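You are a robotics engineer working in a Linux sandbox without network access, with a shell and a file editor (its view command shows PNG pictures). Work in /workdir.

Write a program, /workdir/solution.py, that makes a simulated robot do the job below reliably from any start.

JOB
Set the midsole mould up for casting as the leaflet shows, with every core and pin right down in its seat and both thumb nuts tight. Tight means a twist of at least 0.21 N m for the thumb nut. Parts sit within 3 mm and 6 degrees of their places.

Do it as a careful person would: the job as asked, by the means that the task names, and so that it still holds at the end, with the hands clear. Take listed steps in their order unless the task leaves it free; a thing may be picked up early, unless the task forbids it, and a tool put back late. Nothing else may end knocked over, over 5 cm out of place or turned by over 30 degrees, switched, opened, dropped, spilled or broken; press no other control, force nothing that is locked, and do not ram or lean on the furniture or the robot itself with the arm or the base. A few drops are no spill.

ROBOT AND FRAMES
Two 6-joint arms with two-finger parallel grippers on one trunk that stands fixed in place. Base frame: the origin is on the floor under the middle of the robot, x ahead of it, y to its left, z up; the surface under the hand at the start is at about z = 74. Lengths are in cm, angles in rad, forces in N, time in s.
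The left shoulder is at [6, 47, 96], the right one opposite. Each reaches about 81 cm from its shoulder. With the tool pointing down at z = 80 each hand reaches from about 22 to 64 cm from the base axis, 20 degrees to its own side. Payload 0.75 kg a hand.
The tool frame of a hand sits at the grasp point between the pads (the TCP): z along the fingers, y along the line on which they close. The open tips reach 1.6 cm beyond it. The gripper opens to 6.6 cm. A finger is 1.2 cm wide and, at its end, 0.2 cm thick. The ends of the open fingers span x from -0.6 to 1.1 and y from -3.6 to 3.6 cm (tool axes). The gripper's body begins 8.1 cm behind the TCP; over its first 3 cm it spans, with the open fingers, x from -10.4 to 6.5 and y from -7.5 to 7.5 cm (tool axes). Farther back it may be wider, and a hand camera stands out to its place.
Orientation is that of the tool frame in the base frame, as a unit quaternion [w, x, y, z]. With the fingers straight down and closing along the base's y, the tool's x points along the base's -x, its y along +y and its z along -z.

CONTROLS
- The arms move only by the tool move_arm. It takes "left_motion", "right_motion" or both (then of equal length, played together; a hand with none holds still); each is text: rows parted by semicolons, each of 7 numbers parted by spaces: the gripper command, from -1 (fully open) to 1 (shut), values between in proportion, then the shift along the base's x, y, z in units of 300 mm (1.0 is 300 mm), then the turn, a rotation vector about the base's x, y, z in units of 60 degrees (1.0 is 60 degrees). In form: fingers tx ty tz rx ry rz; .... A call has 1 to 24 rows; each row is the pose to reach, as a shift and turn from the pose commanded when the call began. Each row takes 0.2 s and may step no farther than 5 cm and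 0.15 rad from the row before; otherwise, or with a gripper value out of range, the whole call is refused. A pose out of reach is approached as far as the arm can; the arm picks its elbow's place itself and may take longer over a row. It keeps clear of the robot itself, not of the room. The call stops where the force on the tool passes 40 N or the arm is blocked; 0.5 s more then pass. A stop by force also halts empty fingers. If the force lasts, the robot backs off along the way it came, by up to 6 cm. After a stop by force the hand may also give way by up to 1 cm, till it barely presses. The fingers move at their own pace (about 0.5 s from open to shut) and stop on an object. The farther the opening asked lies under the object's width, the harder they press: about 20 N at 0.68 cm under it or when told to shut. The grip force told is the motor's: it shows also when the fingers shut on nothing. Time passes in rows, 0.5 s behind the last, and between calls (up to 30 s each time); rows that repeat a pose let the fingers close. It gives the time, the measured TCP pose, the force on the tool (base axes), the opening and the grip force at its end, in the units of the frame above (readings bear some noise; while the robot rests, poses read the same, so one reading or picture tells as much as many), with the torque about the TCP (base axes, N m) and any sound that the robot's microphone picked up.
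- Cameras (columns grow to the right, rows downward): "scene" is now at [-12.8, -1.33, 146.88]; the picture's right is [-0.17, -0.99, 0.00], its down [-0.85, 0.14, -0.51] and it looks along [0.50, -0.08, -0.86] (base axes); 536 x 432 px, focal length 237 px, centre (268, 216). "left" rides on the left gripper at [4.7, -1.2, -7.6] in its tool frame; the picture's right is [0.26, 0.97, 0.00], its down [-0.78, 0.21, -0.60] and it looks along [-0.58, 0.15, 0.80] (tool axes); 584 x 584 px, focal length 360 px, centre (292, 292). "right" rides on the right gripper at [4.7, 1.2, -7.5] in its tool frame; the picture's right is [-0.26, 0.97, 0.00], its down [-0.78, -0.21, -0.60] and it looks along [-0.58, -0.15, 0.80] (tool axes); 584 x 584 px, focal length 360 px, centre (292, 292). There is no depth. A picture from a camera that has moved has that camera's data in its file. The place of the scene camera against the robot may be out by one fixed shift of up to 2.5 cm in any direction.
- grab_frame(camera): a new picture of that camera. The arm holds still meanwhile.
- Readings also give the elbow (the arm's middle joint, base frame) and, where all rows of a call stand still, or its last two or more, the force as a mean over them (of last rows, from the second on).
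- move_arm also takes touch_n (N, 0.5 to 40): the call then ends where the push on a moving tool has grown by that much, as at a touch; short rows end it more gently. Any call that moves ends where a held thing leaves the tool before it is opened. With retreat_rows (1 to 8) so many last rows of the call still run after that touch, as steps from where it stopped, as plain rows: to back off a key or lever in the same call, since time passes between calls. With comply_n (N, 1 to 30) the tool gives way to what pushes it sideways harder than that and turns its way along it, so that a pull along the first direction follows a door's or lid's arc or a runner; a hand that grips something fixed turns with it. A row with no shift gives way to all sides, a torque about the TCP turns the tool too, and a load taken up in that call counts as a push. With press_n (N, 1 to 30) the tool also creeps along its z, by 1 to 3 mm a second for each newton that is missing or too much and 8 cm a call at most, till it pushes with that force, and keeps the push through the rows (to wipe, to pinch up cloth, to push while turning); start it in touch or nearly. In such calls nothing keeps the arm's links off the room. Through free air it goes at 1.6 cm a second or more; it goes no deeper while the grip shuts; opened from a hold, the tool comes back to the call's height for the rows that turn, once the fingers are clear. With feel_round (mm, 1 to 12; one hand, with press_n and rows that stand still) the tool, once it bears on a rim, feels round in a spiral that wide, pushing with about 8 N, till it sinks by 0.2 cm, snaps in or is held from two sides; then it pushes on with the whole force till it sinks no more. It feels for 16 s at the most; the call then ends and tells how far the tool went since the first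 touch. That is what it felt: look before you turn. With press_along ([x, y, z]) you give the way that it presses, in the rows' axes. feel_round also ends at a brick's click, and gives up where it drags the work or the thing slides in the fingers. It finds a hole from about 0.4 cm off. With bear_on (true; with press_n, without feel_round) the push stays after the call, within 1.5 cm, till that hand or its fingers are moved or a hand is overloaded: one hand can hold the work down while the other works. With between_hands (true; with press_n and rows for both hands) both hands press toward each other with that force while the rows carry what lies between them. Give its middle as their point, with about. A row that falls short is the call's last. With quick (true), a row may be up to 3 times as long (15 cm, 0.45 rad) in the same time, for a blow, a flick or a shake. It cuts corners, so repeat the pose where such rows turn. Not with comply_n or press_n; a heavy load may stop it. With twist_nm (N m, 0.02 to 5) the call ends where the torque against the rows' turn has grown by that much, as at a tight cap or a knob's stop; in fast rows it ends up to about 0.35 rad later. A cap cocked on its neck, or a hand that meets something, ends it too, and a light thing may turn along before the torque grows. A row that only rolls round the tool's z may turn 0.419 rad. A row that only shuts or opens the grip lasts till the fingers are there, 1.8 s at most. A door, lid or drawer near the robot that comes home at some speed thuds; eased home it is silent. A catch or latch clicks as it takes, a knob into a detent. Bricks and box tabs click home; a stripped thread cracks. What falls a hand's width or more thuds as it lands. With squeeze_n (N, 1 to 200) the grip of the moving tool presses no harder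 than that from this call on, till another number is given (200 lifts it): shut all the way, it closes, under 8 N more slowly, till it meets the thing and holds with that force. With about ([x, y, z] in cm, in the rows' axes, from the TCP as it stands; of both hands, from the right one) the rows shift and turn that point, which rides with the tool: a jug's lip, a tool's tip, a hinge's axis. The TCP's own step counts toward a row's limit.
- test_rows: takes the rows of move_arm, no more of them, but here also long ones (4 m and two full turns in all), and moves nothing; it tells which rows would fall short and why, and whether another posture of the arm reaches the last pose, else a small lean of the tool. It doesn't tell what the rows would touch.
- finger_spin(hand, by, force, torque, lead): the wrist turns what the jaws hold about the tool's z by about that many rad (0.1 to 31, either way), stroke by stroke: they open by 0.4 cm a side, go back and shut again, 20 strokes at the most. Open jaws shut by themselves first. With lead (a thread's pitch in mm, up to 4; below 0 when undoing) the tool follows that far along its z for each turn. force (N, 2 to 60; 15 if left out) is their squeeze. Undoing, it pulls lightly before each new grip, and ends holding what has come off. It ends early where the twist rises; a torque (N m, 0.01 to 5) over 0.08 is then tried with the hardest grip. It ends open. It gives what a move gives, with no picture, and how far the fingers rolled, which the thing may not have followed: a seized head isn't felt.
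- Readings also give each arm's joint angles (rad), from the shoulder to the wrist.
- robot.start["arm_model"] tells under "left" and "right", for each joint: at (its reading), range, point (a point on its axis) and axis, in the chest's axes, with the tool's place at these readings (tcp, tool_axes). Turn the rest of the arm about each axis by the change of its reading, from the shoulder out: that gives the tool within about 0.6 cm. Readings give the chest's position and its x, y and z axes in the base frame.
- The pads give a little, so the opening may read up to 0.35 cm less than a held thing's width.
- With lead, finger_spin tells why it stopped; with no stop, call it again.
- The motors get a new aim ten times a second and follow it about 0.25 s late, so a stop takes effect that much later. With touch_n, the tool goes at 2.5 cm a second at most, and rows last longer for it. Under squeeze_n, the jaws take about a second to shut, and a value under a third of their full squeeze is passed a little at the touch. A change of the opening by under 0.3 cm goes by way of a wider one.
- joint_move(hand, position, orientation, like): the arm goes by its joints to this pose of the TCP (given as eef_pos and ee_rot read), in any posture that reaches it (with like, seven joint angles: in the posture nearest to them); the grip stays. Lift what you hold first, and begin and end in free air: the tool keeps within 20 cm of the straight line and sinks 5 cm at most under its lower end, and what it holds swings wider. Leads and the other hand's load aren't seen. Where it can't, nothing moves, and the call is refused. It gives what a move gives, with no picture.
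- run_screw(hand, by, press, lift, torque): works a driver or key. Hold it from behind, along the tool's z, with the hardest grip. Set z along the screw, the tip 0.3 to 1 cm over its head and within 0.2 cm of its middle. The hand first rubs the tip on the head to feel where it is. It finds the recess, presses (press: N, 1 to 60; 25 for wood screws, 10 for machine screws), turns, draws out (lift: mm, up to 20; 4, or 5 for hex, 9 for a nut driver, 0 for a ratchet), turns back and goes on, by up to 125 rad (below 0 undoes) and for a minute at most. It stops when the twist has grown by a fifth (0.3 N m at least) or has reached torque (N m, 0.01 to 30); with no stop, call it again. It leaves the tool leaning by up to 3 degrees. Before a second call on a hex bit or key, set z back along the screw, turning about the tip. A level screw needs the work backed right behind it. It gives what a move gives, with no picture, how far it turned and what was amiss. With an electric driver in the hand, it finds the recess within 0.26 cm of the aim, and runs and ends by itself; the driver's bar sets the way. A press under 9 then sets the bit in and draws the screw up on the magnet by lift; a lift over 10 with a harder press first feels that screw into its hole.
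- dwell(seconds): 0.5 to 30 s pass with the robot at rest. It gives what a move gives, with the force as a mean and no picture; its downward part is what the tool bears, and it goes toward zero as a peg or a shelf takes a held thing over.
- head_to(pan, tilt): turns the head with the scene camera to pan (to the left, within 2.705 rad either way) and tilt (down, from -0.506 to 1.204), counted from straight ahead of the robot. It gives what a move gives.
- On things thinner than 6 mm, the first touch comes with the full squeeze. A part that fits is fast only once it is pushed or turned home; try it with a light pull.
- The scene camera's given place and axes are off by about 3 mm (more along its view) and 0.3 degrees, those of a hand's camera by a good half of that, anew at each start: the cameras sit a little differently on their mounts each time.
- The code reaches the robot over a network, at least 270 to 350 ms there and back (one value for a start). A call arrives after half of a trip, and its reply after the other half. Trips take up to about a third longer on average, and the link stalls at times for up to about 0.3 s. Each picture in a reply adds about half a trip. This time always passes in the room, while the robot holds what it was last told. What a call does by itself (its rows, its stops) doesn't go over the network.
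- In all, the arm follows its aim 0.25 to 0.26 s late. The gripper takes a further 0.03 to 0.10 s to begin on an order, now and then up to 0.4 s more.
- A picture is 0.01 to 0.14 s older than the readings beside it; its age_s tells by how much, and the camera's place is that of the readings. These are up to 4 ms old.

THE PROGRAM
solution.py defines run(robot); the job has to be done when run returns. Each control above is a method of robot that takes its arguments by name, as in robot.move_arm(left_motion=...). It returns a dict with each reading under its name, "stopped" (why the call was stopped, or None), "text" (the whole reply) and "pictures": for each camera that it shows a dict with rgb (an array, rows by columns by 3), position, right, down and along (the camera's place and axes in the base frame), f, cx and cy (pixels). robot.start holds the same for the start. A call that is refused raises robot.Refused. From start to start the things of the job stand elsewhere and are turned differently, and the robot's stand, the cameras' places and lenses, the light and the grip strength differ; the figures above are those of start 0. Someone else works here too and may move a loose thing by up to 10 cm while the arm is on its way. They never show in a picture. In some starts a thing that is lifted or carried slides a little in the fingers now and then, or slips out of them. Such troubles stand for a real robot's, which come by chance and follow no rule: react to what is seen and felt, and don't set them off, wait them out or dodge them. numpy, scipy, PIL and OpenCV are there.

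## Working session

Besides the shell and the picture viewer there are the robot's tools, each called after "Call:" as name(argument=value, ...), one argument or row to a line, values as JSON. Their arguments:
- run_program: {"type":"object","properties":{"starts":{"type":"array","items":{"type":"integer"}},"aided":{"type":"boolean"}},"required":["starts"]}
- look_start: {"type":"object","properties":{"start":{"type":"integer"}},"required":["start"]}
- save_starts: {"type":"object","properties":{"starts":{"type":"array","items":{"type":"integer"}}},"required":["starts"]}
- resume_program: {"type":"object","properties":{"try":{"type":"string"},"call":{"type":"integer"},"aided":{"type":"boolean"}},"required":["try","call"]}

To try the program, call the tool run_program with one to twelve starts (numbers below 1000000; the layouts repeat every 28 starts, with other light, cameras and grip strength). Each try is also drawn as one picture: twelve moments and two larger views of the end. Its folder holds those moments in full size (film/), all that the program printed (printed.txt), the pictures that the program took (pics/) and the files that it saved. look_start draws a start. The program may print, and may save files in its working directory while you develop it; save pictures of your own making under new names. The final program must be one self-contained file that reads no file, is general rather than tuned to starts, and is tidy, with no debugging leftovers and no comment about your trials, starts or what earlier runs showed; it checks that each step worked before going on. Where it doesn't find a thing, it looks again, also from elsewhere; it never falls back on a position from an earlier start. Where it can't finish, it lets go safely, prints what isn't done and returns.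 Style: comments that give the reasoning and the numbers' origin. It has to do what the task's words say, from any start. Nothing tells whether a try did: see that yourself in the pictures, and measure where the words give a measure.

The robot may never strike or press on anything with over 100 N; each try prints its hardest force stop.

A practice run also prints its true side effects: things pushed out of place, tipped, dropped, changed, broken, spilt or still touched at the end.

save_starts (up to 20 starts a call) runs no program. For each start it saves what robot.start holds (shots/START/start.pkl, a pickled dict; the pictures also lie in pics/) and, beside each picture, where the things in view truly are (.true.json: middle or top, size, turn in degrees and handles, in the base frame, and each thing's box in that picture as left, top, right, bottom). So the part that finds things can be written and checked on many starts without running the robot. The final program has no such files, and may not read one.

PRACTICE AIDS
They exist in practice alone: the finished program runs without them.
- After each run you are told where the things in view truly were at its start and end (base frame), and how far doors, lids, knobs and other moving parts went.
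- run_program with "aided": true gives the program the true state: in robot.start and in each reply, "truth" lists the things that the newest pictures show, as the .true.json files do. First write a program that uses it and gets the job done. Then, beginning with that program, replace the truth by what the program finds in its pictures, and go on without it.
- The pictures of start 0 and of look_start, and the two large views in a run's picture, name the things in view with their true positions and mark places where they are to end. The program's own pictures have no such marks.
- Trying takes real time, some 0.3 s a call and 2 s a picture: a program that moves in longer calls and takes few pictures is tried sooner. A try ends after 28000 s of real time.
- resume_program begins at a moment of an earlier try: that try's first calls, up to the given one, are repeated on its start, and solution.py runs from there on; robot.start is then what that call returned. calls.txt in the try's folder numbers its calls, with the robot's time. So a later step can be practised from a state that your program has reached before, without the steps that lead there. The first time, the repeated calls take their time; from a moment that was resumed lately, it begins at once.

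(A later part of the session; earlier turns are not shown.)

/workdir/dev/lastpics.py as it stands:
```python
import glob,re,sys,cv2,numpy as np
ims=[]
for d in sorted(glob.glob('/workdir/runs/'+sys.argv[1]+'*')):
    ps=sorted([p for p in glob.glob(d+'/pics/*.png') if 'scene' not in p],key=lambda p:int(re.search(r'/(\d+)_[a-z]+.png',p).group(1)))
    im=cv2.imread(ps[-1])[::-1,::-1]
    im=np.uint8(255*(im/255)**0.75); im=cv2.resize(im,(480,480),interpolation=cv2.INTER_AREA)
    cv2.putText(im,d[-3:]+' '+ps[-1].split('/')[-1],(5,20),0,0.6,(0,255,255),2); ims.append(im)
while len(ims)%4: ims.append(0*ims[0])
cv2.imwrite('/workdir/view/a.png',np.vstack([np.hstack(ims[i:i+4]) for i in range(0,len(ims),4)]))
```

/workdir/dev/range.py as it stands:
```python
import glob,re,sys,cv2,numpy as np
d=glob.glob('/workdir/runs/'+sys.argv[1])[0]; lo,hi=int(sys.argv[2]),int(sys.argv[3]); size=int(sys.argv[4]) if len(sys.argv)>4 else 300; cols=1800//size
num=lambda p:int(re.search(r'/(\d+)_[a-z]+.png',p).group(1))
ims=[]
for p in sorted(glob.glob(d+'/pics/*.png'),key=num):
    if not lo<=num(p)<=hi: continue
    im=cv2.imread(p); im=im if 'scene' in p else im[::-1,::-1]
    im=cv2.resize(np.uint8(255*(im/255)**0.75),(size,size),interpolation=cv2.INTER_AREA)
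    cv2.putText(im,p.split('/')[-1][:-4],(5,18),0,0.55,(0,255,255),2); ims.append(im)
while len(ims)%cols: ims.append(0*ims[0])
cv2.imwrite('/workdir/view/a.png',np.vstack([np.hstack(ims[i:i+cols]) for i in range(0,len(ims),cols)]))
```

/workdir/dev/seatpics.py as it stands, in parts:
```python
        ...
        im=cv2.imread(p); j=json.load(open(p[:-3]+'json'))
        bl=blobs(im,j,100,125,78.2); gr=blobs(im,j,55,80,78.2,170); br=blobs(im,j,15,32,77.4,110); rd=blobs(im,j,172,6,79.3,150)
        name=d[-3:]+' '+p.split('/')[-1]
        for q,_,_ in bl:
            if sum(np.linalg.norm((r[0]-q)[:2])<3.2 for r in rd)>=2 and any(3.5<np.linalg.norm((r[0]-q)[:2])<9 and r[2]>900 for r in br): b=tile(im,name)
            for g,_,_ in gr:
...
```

View /workdir/view/a.png

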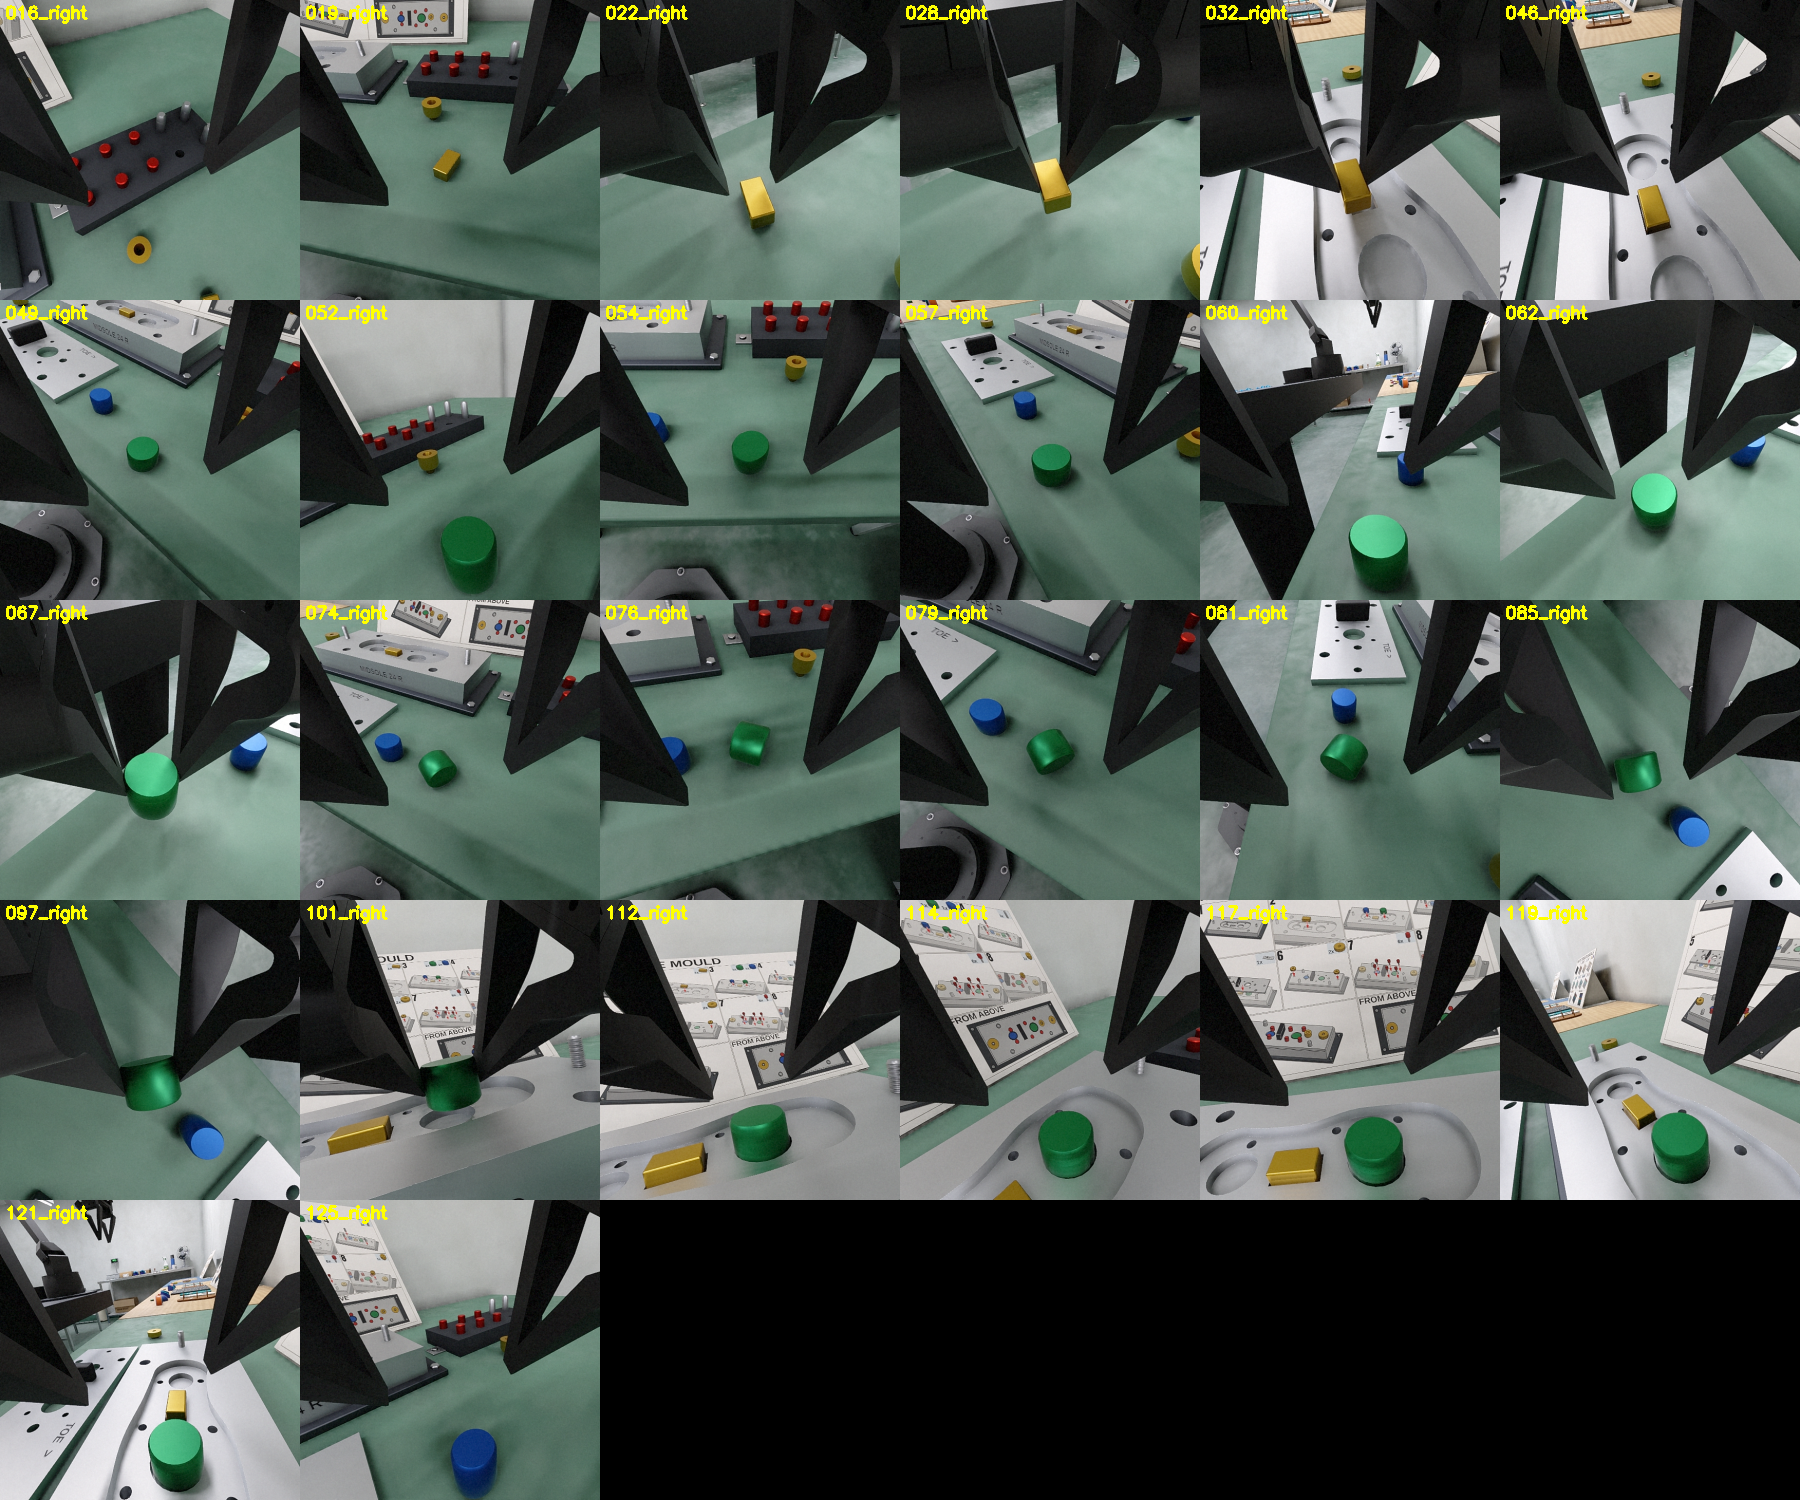

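```bash
cd /workdir; for s in runs/036_*; do echo == $s; cat $s/printed.txt; done
```

```text
== runs/036_start512
== runs/036_start513
== runs/036_start514
the thumb nut calls for another grip
== runs/036_start515
stopped in row 13 (left hand): the held thing left the tool; the commanded pose is now the measured one
== runs/036_start516
stopped in row 12 (right hand): the held thing left the tool; the commanded pose is now the measured one
== runs/036_start517
== runs/036_start518
== runs/036_start519
the ball core is turned in its seat
== runs/036_start520
the arch core isn't where it was
== runs/036_start521
== runs/036_start522
== runs/036_start523
the fingers didn't close on the thumb nut
```

```bash
cd /workdir; sed -i 's/ and any(3.5<np.linalg.norm((r\[0\]-q)\[:2\])<9 and r\[2\]>900 for r in br): b=tile/ and any(3.5<np.linalg.norm((r[0]-q)[:2])<9 and r[2]>900 for r in br): b=tile/; s/rd=blobs(im,j,172,6,79.3,150)/rd=blobs(im,j,165,8,79.3,130)/; s/for r in rd)>=2/for r in rd)>=2/' dev/seatpics.py; python3 dev/lastpics.py 036_; cp view/a.png view/c.png; python3 dev/seatpics.py 036_
```

```text
(no output)
```

View /workdir/view/c.png

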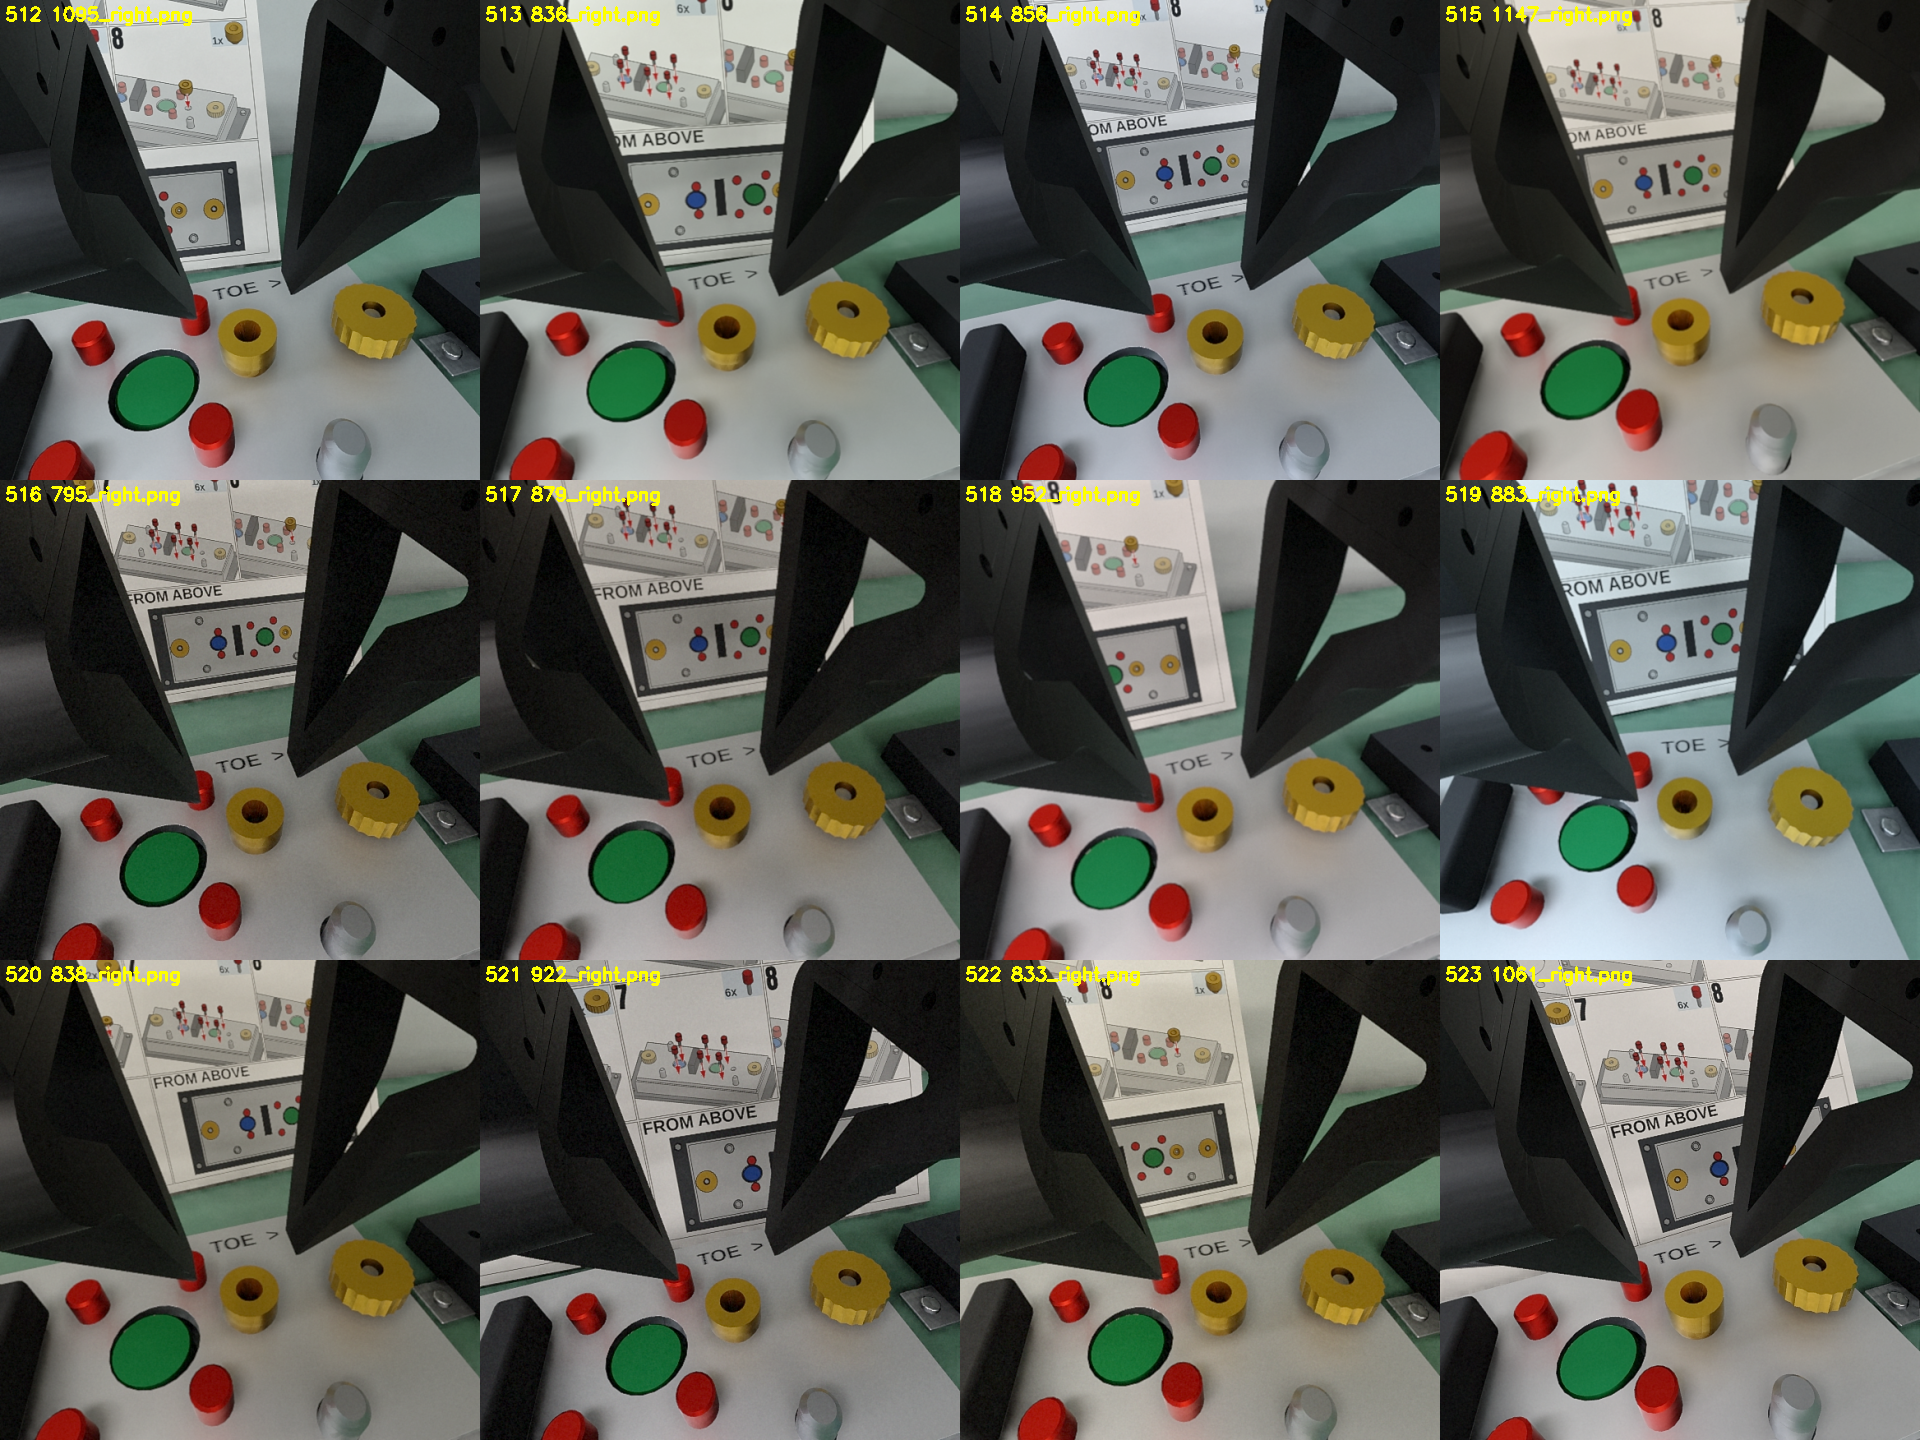

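View /workdir/view/a.png

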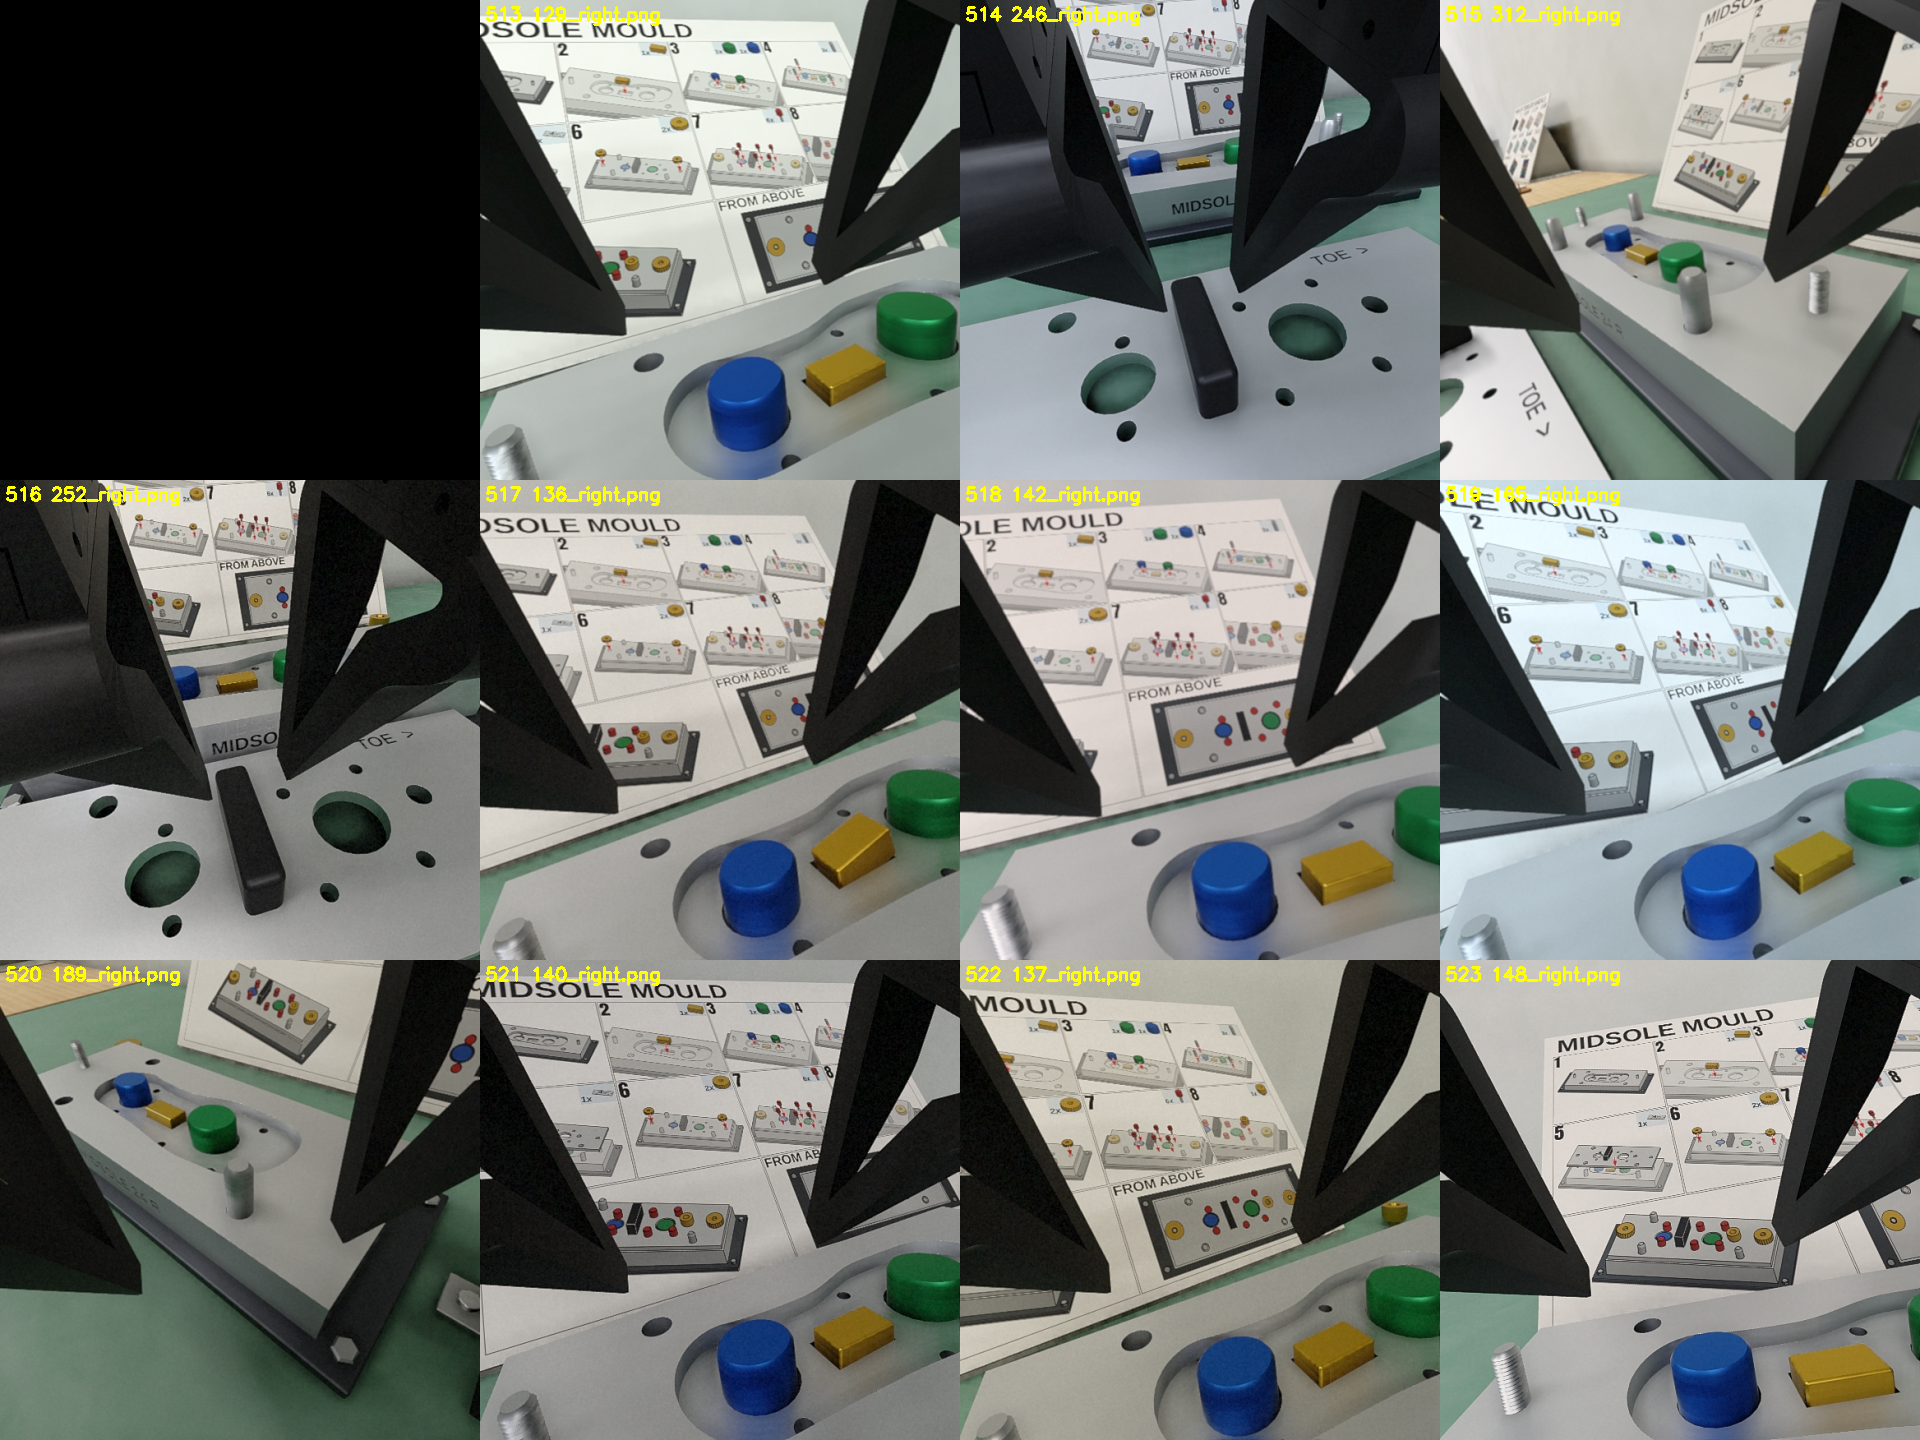

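View /workdir/view/b.png

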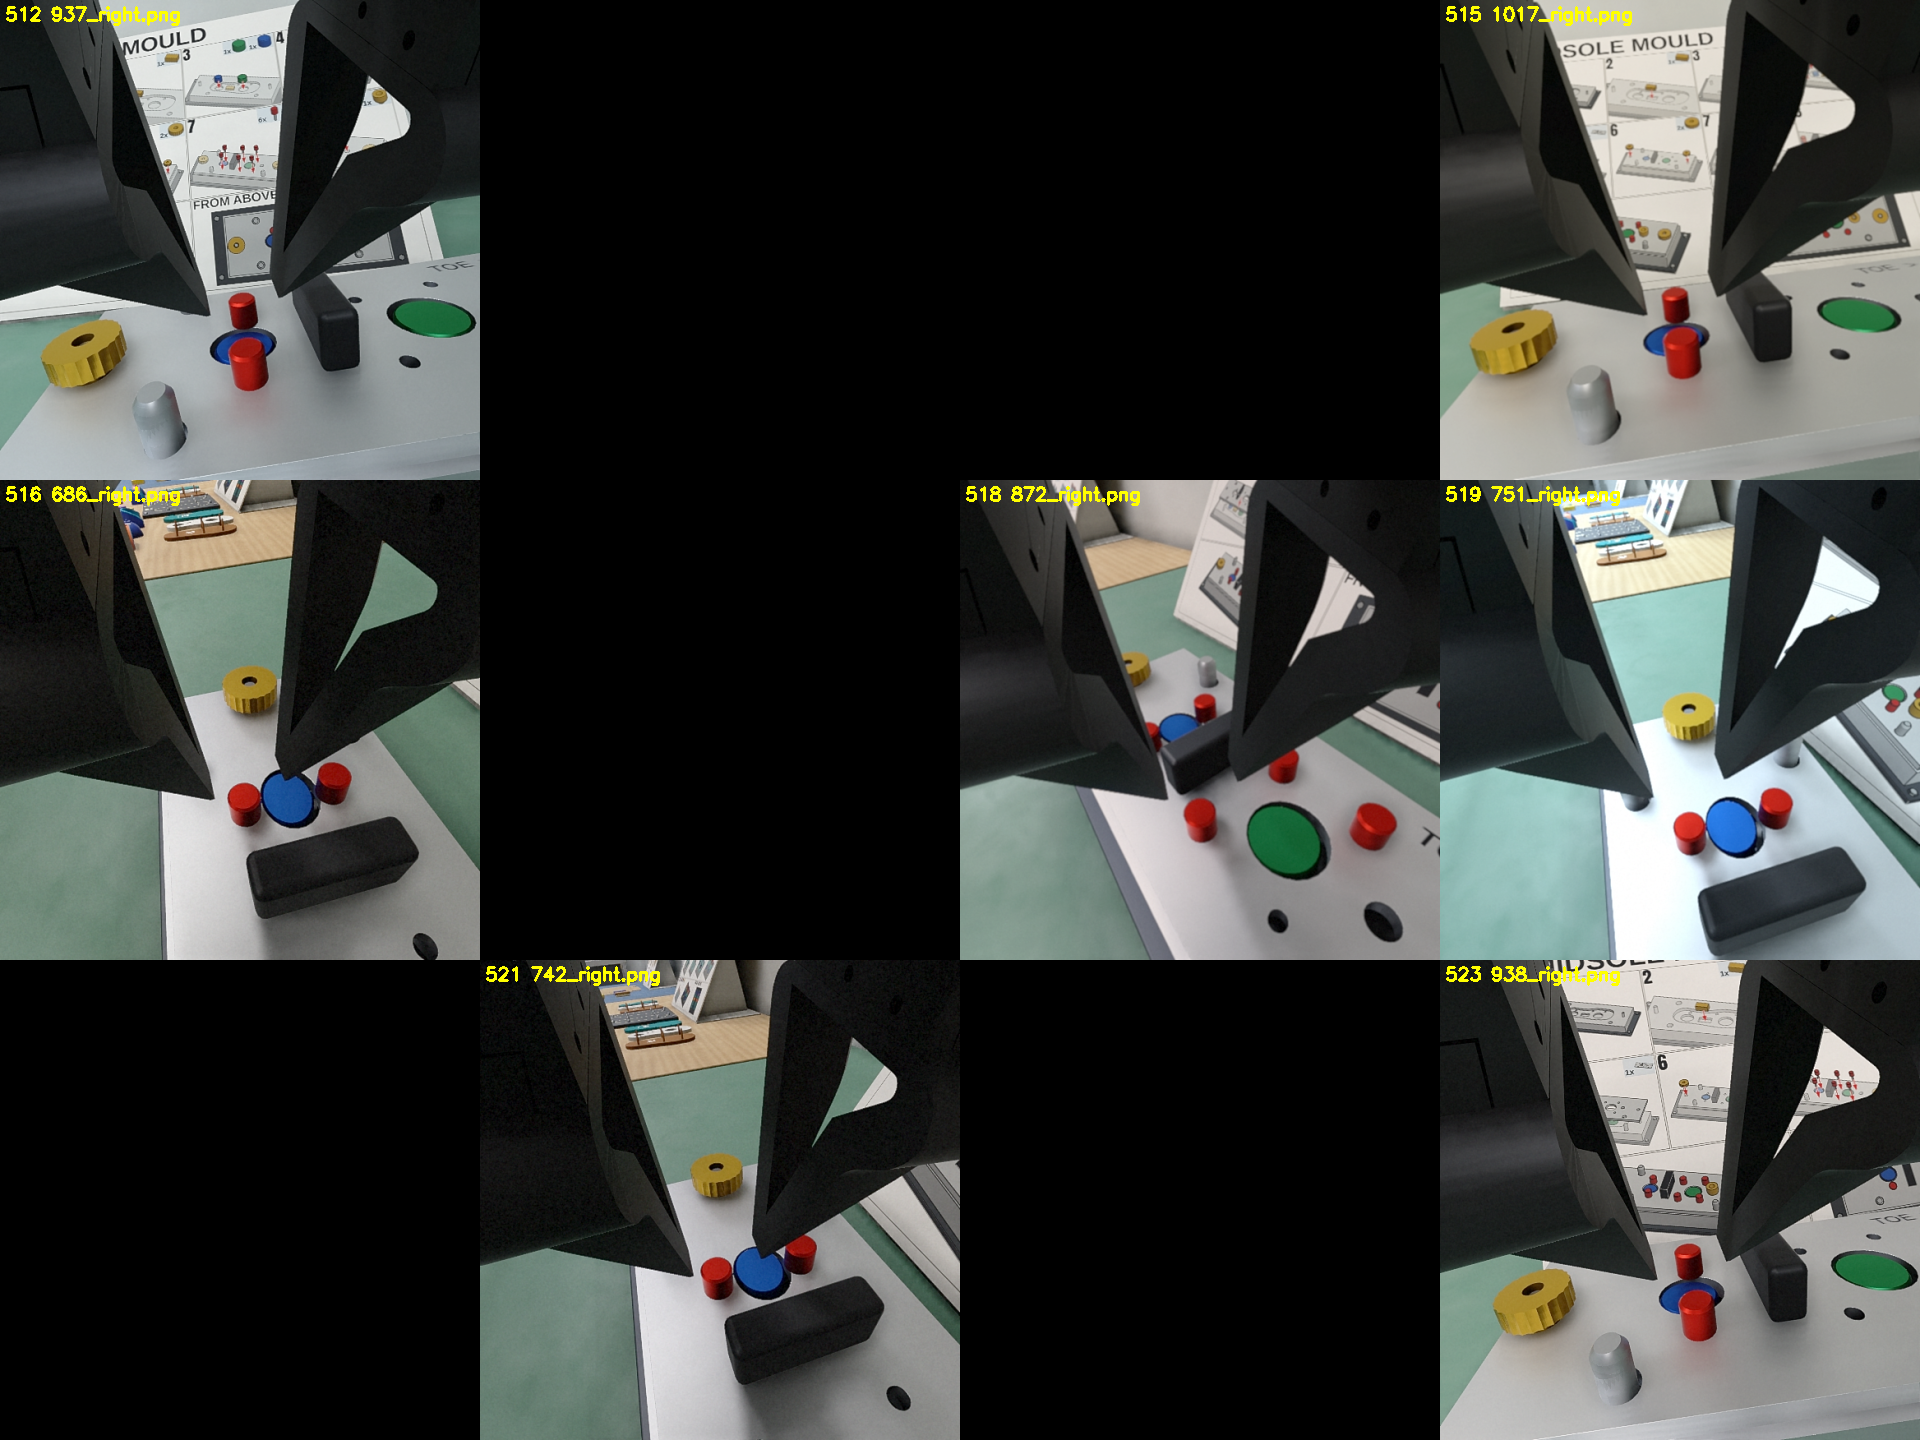

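```bash
cd /workdir; python3 dev/range.py 036_start517 18 270 300; cp view/a.png view/b.png; ls runs/036_start517/pics | grep png | head -60 | tr '\n' ' '; sed -n 15,60p runs/036_start517/calls.txt | tr '\n' ';'
```

```text
000_left.png 000_right.png 000_scene.png 005_scene.png 008_right.png 011_right.png 013_right.png 016_right.png 019_right.png 024_right.png 028_right.png 041_right.png 045_right.png 048_right.png 050_right.png 053_right.png 056_right.png 062_right.png 066_right.png 068_right.png 083_right.png 087_right.png 089_right.png 092_right.png 094_right.png 097_right.png 099_right.png 102_right.png 104_right.png 107_right.png 111_right.png 115_right.png 119_right.png 121_right.png 133_right.png 136_right.png 138_right.png 140_right.png 142_right.png 146_right.png 148_right.png 154_right.png 157_right.png 159_right.png 174_right.png 176_right.png 179_right.png 183_right.png 186_right.png 201_right.png 203_right.png 205_right.png 211_right.png 213_right.png 225_right.png 227_right.png 229_right.png 237_right.png 239_right.png 241_right.png 15 49.8 s move_arm;16 51.5 s move_arm;17 53.9 s move_arm;18 54.2 s grab_frame;19 60.5 s move_arm;20 62.8 s move_arm;21 63.2 s grab_frame;22 65.1 s move_arm;23 66.6 s move_arm;24 68.2 s move_arm;25 69.7 s move_arm;26 71.2 s move_arm;27 73.3 s move_arm;28 75.2 s move_arm;29 76.7 s move_arm;30 79.1 s move_arm;31 79.5 s grab_frame;32 85.7 s move_arm;33 88.8 s move_arm;34 89.2 s grab_frame;35 93.7 s move_arm;36 94.0 s grab_frame;37 97.7 s move_arm;38 98.0 s grab_frame;39 102.3 s move_arm;40 102.6 s grab_frame;41 108.8 s move_arm;42 109.2 s grab_frame;43 112.2 s move_arm;44 113.8 s move_arm;45 115.4 s move_arm;46 117.7 s move_arm;47 118.1 s grab_frame;48 124.5 s move_arm;49 127.2 s move_arm;50 127.5 s grab_frame;51 129.5 s move_arm;52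 129.9 s grab_frame;53 132.2 s move_arm;54 133.7 s move_arm;55 135.2 s move_arm;56 136.7 s move_arm;57 138.2 s move_arm;58 139.8 s move_arm;59 141.3 s move_arm;60 143.7 s move_arm;
```

```bash
cd /workdir; cat src/70_hands.py
```

```text
# ---------------------------------------------------------------- handling

class Hands:
    """What the two hands can do at the bench. One works at a time; the other waits by its shoulder."""

    def __init__(self, robot):
        self.robot, self.bench = robot, Bench()
        self.arms = [Arm(robot, "right"), Arm(robot, "left")]
        self.landmark = mould_edges         # the plate's edges take over once it is on
        self.seen = np.eye(4)               # how the mould was off its known pose in the last picture

    # ---- getting about

    def go(self, T):
        arm, path = self.arm, plan_way(self.bench, self.arm, T)
        arm.parked = False
        arm.follow(path, 2)
        arm.check_load()
        if np.abs(arm.q - path[-1]).max() > 0.15:
            raise Setback(f"the {arm.side} arm didn't get where it was sent")

    def park(self, arm):
        """Beside the bench, the hand hides nothing from the head and is out of the other's way."""
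        if not arm.parked:
            shoulder = arm.chain.shoulder
            T = pose(shoulder + (21, -3 * np.sign(shoulder[1]), 3), tool_axes(0))
            arm.follow(arm.arc(arm.tool, T, 3.5) if self.bench.rack is None else plan_way(self.bench, arm, T), 2)
            arm.parked = True

    def use(self, arm):
        for other in self.arms:
            if other is not arm:
                self.park(other)
        self.arm = arm
        if not arm.calibrated:
            self.calibrate()

    def views_of(self, point, distance, ways):
        """Pictures of a point, one for each slant and side that a hand can get to, by the hand that does so best."""
        for slant, side in ways:
            choices = [(*viewpoint(self.bench, arm, point, distance, slant, side), arm) for arm in self.arms]
            _, T, arm = min(choices, key=lambda choice: choice[0] + 1.5 * (choice[2] is not self.arm))
            if T is not None and not arm.calibrated:
                self.use(arm)
                yield from self.views_of(point, distance, [(slant, side)])
            elif T is not None:
                self.use(arm)
                arm.opening = arm.FULL_WIDTH
                try:
                    self.go(T)
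                except Setback:
                    continue
                yield self.sight()

    # ---- seeing

    def overview(self, pan=-0.15, tilt=0.8):
        for arm in self.arms:
            self.park(arm)
        self.robot.head_to(pan=pan, tilt=tilt)
        return View(self.robot.grab_frame(camera="scene")["pictures"]["scene"])

    def calibrate(self):
        """Three pictures of the mould, in unlike postures, tell the joints' errors."""
        arm, bench = self.arm, self.bench
        inward, good = -np.sign(arm.chain.shoulder[1]), 0
        arm.opening = arm.FULL_WIDTH
        for distance, slant, side in ((26, 0.7, 0.0), (18, 0.9, 0.6), (18, 1.1, -0.6), (22, 0.5, -0.3), (22, 1.0, 0.3)):
            # The plate's handle may hide the mould's middle.
            aims = (viewpoint(bench, arm, apply(bench.mould, (x, 0, 0)), distance, slant, side * inward)
                    for x in (0, 6, -6))
            T = next((T for _, T in aims if T is not None), None)
            if T is None:
                continue
            self.go(T)
            view = arm.look()
            if not arm.mounted:
                arm.measure_mount(view)
            view.blocked_by(self.clutter())
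            # From the head, the mould's two ends are hard to tell apart.
            unsure = not good and not any(other.calibrated for other in self.arms)
            poses = [bench.mould, bench.mould @ upright((0, 0, 0), np.pi)][:1 + unsure]
            fit, T = max(((view.find(self.landmark, T, arm.doubt(view, T), 0.03 if good else 0.14), T) for T in poses),
                         key=lambda pair: pair[0].count)
            if fit.share > 0.55 and fit.count > 60:
                bench.mould, good = T, good + 1
                arm.learn(view, fit, T)
            if good >= 3 and arm.mounted:
                arm.calibrated = True
                return
        raise Setback(f"the {arm.side} camera can't make out the mould")

    def clutter(self):
        """The parts that may hide the edges of the mould and the rack."""
        covered = self.landmark is not mould_edges
        return [hull for part in self.bench.parts if not (part.kind is PLATE and covered) for hull in part.hulls]

    def anchor(self, view, shape, T, loose=np.zeros((6, 6))):
        """Finds a thing that is bolted down in a picture, and learns from it where the hand is."""
        cov = self.arm.doubt(view, T) + loose
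        fit = view.fit(shape, T, cov)
        if fit.in_sight > 45 and fit.share < 0.7:
            # Farther off, a long edge may lock onto its neighbour, so such a fit has to be clearly better.
            wide = view.find(shape, T, 4 * cov, 0.06)
            fit = wide if wide.share > max(fit.share + 0.15, 0.62) else fit
        if fit.share < 0.55 or fit.count < 25:
            return None
        self.arm.learn(view, fit, T, loose)
        return fit.T

    def sight(self):
        """A picture from the hand, with its pose trued by the mould or the rack, and the part in the fingers found."""
        arm, bench = self.arm, self.bench
        view = arm.look()
        if arm.load is not None:
            arm.load.T = arm.tool @ arm.held
        view.blocked_by(self.clutter())
        T = self.anchor(view, self.landmark, bench.mould)
        self.seen = np.eye(4) if T is None else T @ inv(bench.mould)
        if T is None and apart(view.camera, bench.rack) < 35 and bench.rack_known:
            T = self.anchor(view, rack_edges, bench.rack, spread(0.15, 0.15, 0.03, 0.001, 0.001, 0.003))
            if T is not None:
                bench.move_rack(levelled(T, bench.rack[2, 3]))
        if arm.load is not None:
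            self.see_load(view)
        return view

    def see_rack(self):
        bench = self.bench
        for view in self.views_of(bench.rack[:3, 3], 22, [(0.8, 0.0), (0.6, 0.6), (1.0, -0.6)]):
            view.blocked_by([])
            loose = spread(1, 1, 0.03, 0.001, 0.001, 0.03)
            fit = view.find(rack_edges, bench.rack, self.arm.doubt(view, bench.rack) + loose, 0.1)
            if fit.share > 0.55 and fit.count > 40:
                self.arm.learn(view, fit, bench.rack, loose)
                bench.move_rack(levelled(fit.T, bench.rack[2, 3]))
                bench.rack_known = True
                bench.notice(view)
                return
        raise Setback("the rack can't be made out")

    def see_load(self, view):
        arm, kind = self.arm, self.arm.load.kind
        view.blocked_by([solid for solid in self.bench.solids(arm.load, MOULD_PIECES) if solid.radius > 5])
        tool = view.camera @ inv(arm.mount)
        fit, slid = view.in_fingers(kind, tool, arm.gripped)
        if fit.share < 0.35:
            raise Setback(f"the {kind.name} doesn't show in the fingers")
        arm.held, arm.load.T = inv(tool) @ fit.T, fit.T
        if slid:
            arm.gripped = arm.held

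    # ---- taking and leaving

    def make_sure(self, view, part, fitted):
        """Goes on only if a loose part has been fitted where it was, and its colour shows there too. Bare steel is
        easily overlooked, so such a part is kept in mind for another look."""
        if not fitted and part.kind is GUIDE:
            part.doubt()
        elif not fitted:
            self.bench.parts.remove(part)
        self.bench.notice(view)
        if not fitted or part not in self.bench.parts:
            raise Lost(part.middle, f"the {part.kind.name} isn't where it was")

    def take(self, move):
        self.use(move.arm)
        arm, bench, part, kind = self.arm, self.bench, move.part, move.part.kind
        part.T = part.T @ move.take_turn
        planned = part.T
        rise = apply(part.T, kind.body.points)[:, 2].max() + 1.5 - apply(part.T @ move.grip, TIP)[2]
        arm.opening = move.take_opening
        self.go(raised(part.T @ move.grip, rise))
        for _ in range(3):
            view = self.sight()
            self.make_sure(view, part, bench.measure(view, part, arm.doubt(view, part.T), 0.8 if part.racked else 1.2))
            aim = part.T @ move.grip
            if (apart(part.T, planned) > 1.0 or
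                    clearance(arm, aim, hand_dots(arm, arm.opening), bench.solids(part), move.level) < 0):
                part.yaw_doubt = 0.3
                raise Setback(f"the {kind.name} calls for another grip")
            miss = untwist(inv(raised(aim, rise)) @ arm.tool)
            if np.linalg.norm(miss[:3]) < 1.0 and np.linalg.norm(miss[3:]) < 0.04:
                break
            arm.slide(raised(aim, rise))
        tip = apply(aim, TIP)
        arm.shift(TIP, tip + UP * (rise - 0.4), tip)
        arm.settle(TIP, tip, 0.1, 3)
        there = np.linalg.norm(apply(arm.tool, TIP) - tip) < 0.45
        if there:
            arm.grip(0)
        # The pads give by about 0.15; the nut's flats and corners differ by 0.2.
        if not there or not -0.45 < arm.width - move.width < 0.2:
            part.missed.append(aim)
            part.doubt()
            self.let_go(part, move.take_opening)
            raise Setback(f"the fingers didn't close on the {kind.name}")
        if kind is ARCH and arm.width < ARCH.width - 0.165:
            # On its side it looks much the same, but is 0.1 narrower. On its flat faces the pads give by only 0.115.
            middle = pose(kind.body.middle)
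            part.T = part.T @ middle @ pose(rotation=rotm((np.pi / 2, 0, 0))) @ inv(middle)
            self.let_go(part, move.take_opening)
            raise Setback("the arch core lies on its side")
        held = inv(arm.tool) @ part.T
        held[1, 3] -= (apply(held, kind.body.middle) - apply(inv(move.grip), kind.body.middle))[1]
        arm.load, arm.held, arm.gripped, arm.load_width = part, held, held, arm.width
        lift = max(2.0, bench.level_under(part.middle, part) + 1.5 - apply(part.T, kind.dots)[:, 2].min())
        part.loose = part.racked = False
        if arm.overloaded:
            way = plan_drag(bench, arm, part, part.T, arm.tool)
            if way is None:
                raise Setback("the cover plate lies too far out to be lifted")
            arm.follow(arm.line(arm.tool, pose(way) @ arm.tool, 0.7), 2)
        # The plate's weight bends the arm down by about 1 cm.
        arm.shift(TIP, apply(arm.tool, TIP) + UP * (lift + (kind is PLATE)))
        arm.check_load()
        self.sight()

    def let_go(self, part=None, opening=None):
        """Opens the fingers and lifts them clear of the part that they were on."""
        arm = self.arm
        if arm.load is not None:
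            part, arm.load = arm.load, None
            part.T, part.loose, part.yaw_doubt = arm.tool @ arm.held, True, 0.1
        top = apply(arm.tool, TIP)[2] + 1.0 if part is None else apply(part.T, part.kind.points)[:, 2].max()
        arm.grip(opening or arm.opening or min(arm.width + SPARE, arm.FULL_WIDTH))
        arm.shift(TIP, np.r_[apply(arm.tool, TIP)[:2], max(top + 1.8, apply(arm.tool, TIP)[2])])

    def hover(self, goal, offset):
        """Turns the part in the hand true, at an offset from its goal. Gives the goal as the last picture shows it."""
        arm = self.arm
        for _ in range(4):
            self.sight()
            target = self.seen @ goal
            turn = rotv(target[:3, :3].T @ arm.load.T[:3, :3])
            if not arm.load.kind.period:
                target = target @ upright((0, 0, 0), turn[2])
                turn[2] = 0
            if np.linalg.norm(turn) < (0.012 if arm.load.kind is PLATE else 0.025):
                break
            arm.slide(pose(offset) @ target @ inv(arm.held))
        return target

    def lay(self, goal, opening=None):
        arm, part = self.arm, self.arm.load
        self.go(raised(goal, 1.8) @ inv(arm.held))
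        self.hover(goal, 1.8 * UP)
        arm.shift(arm.held[:3, 3], goal[:3, 3] - 0.35 * UP, step=0.25, bear=True)
        self.let_go(part, opening)
        part.T = pose((*part.T[:2, 3], goal[2, 3]), goal[:3, :3])

    def sink(self, target, depth):
        """Feels the part in the hand down into a seat so deep, and tells whether it got there. The joints push with
        about 1 N for each mm that the command lies too deep, and 8 N upset a part in the fingers, so it goes by
        short steps. Where it is held up, it circles more and more widely.

        The guide pins let the plate turn by a degree or two, which is enough for it to land on a stud, so it is
        also wobbled. It mostly can't be lifted for another try, and is felt for the longer."""
        arm, foot, plate = self.arm, self.arm.held[:3, 3], self.arm.load.kind is PLATE
        left, stalls, size = depth, 0, 0
        goals = [target + UP * depth, target + UP * (depth - 0.1) - 0.15 * arm.give(foot)]
        while stalls < (17 if plate else 5):
            arm.shift(foot, *goals, step=0.2, wobble=0.015 * size * plate, bear=True)
            before, left = left, apply(arm.tool, foot)[2] - target[2]
            if left < 0.1 or (left < min(0.3, depth / 2) and stalls):
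                return True
            stalls = 0 if left < before - 0.12 else stalls + 1
            left, size = min(left, before), stalls and (stalls - 1) % 4 + 1
            goals = [target + UP * (left - 0.25) - 0.2 * arm.give(foot)]
            if stalls:
                middle = target + UP * left - 0.3 * arm.give(foot)
                angles = 2 * stalls + np.arange(0, 7, 0.6)
                goals = [middle + 0.07 * size * heading(angle) for angle in angles] + [middle]
        return False

    def insert(self, goal, depth):
        """Lowers the part in the hand into a seat so deep. If it doesn't go in, it is lifted and looked at again."""
        arm, kind = self.arm, self.arm.load.kind
        # An overloaded arm can mend a miss only outward, so the plate comes in a little short.
        short = 0.5 * (kind is PLATE) * heading(arm.bearing(goal[:3, 3]))
        self.go(pose(UP * (depth + 1.5) - short) @ goal @ inv(arm.held))
        for _ in range(5):
            target = self.hover(goal, UP * (depth + 1.2) - short / 2)[:3, 3]
            foot, above = arm.held[:3, 3], target + UP * (depth + 0.45)
            arm.shift(foot, above)
            arm.settle(foot, above, kind.play / 2, 4, 0.25)
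            if self.sink(target, depth):
                return
            if arm.overloaded:
                break
            arm.shift(foot, target + UP * (depth + 1.0))
            arm.check_load()
        raise Setback(f"the {kind.name} doesn't go in")

    def rack_up(self):
        """Stands a pin in a free hole of the rack, where it can't roll or topple, if its hold allows that."""
        bench, part = self.bench, self.arm.load
        for kind, place in RACK_PLACES:
            T, depth = bench.rack @ pose(place), -place[2]
            if kind is part.kind and all(apart(T, other.T) > 1.5 for other in bench.parts if other is not part):
                goal, opening = plan_turn(bench, self.arm, T, depth + 1.4)
                if goal is not None:
                    self.insert(goal, depth)
                    self.let_go(part, opening)
                    part.T, part.racked = bench.rack @ pose(place), True
                    return

    def lay_aside(self):
        self.lay(plan_aside(self.bench, self.arm))

    def lift(self):
        self.arm.shift(TIP, apply(self.arm.tool, TIP) + 2.5 * UP)

    def lower(self):
        """Goes down until the part in the hand bears on something."""
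        arm, height = self.arm, np.inf
        while apply(arm.tool, TIP)[2] < height - 0.15:
            height = apply(arm.tool, TIP)[2]
            arm.shift(TIP, apply(arm.tool, TIP) - 0.6 * UP, bear=True)
```

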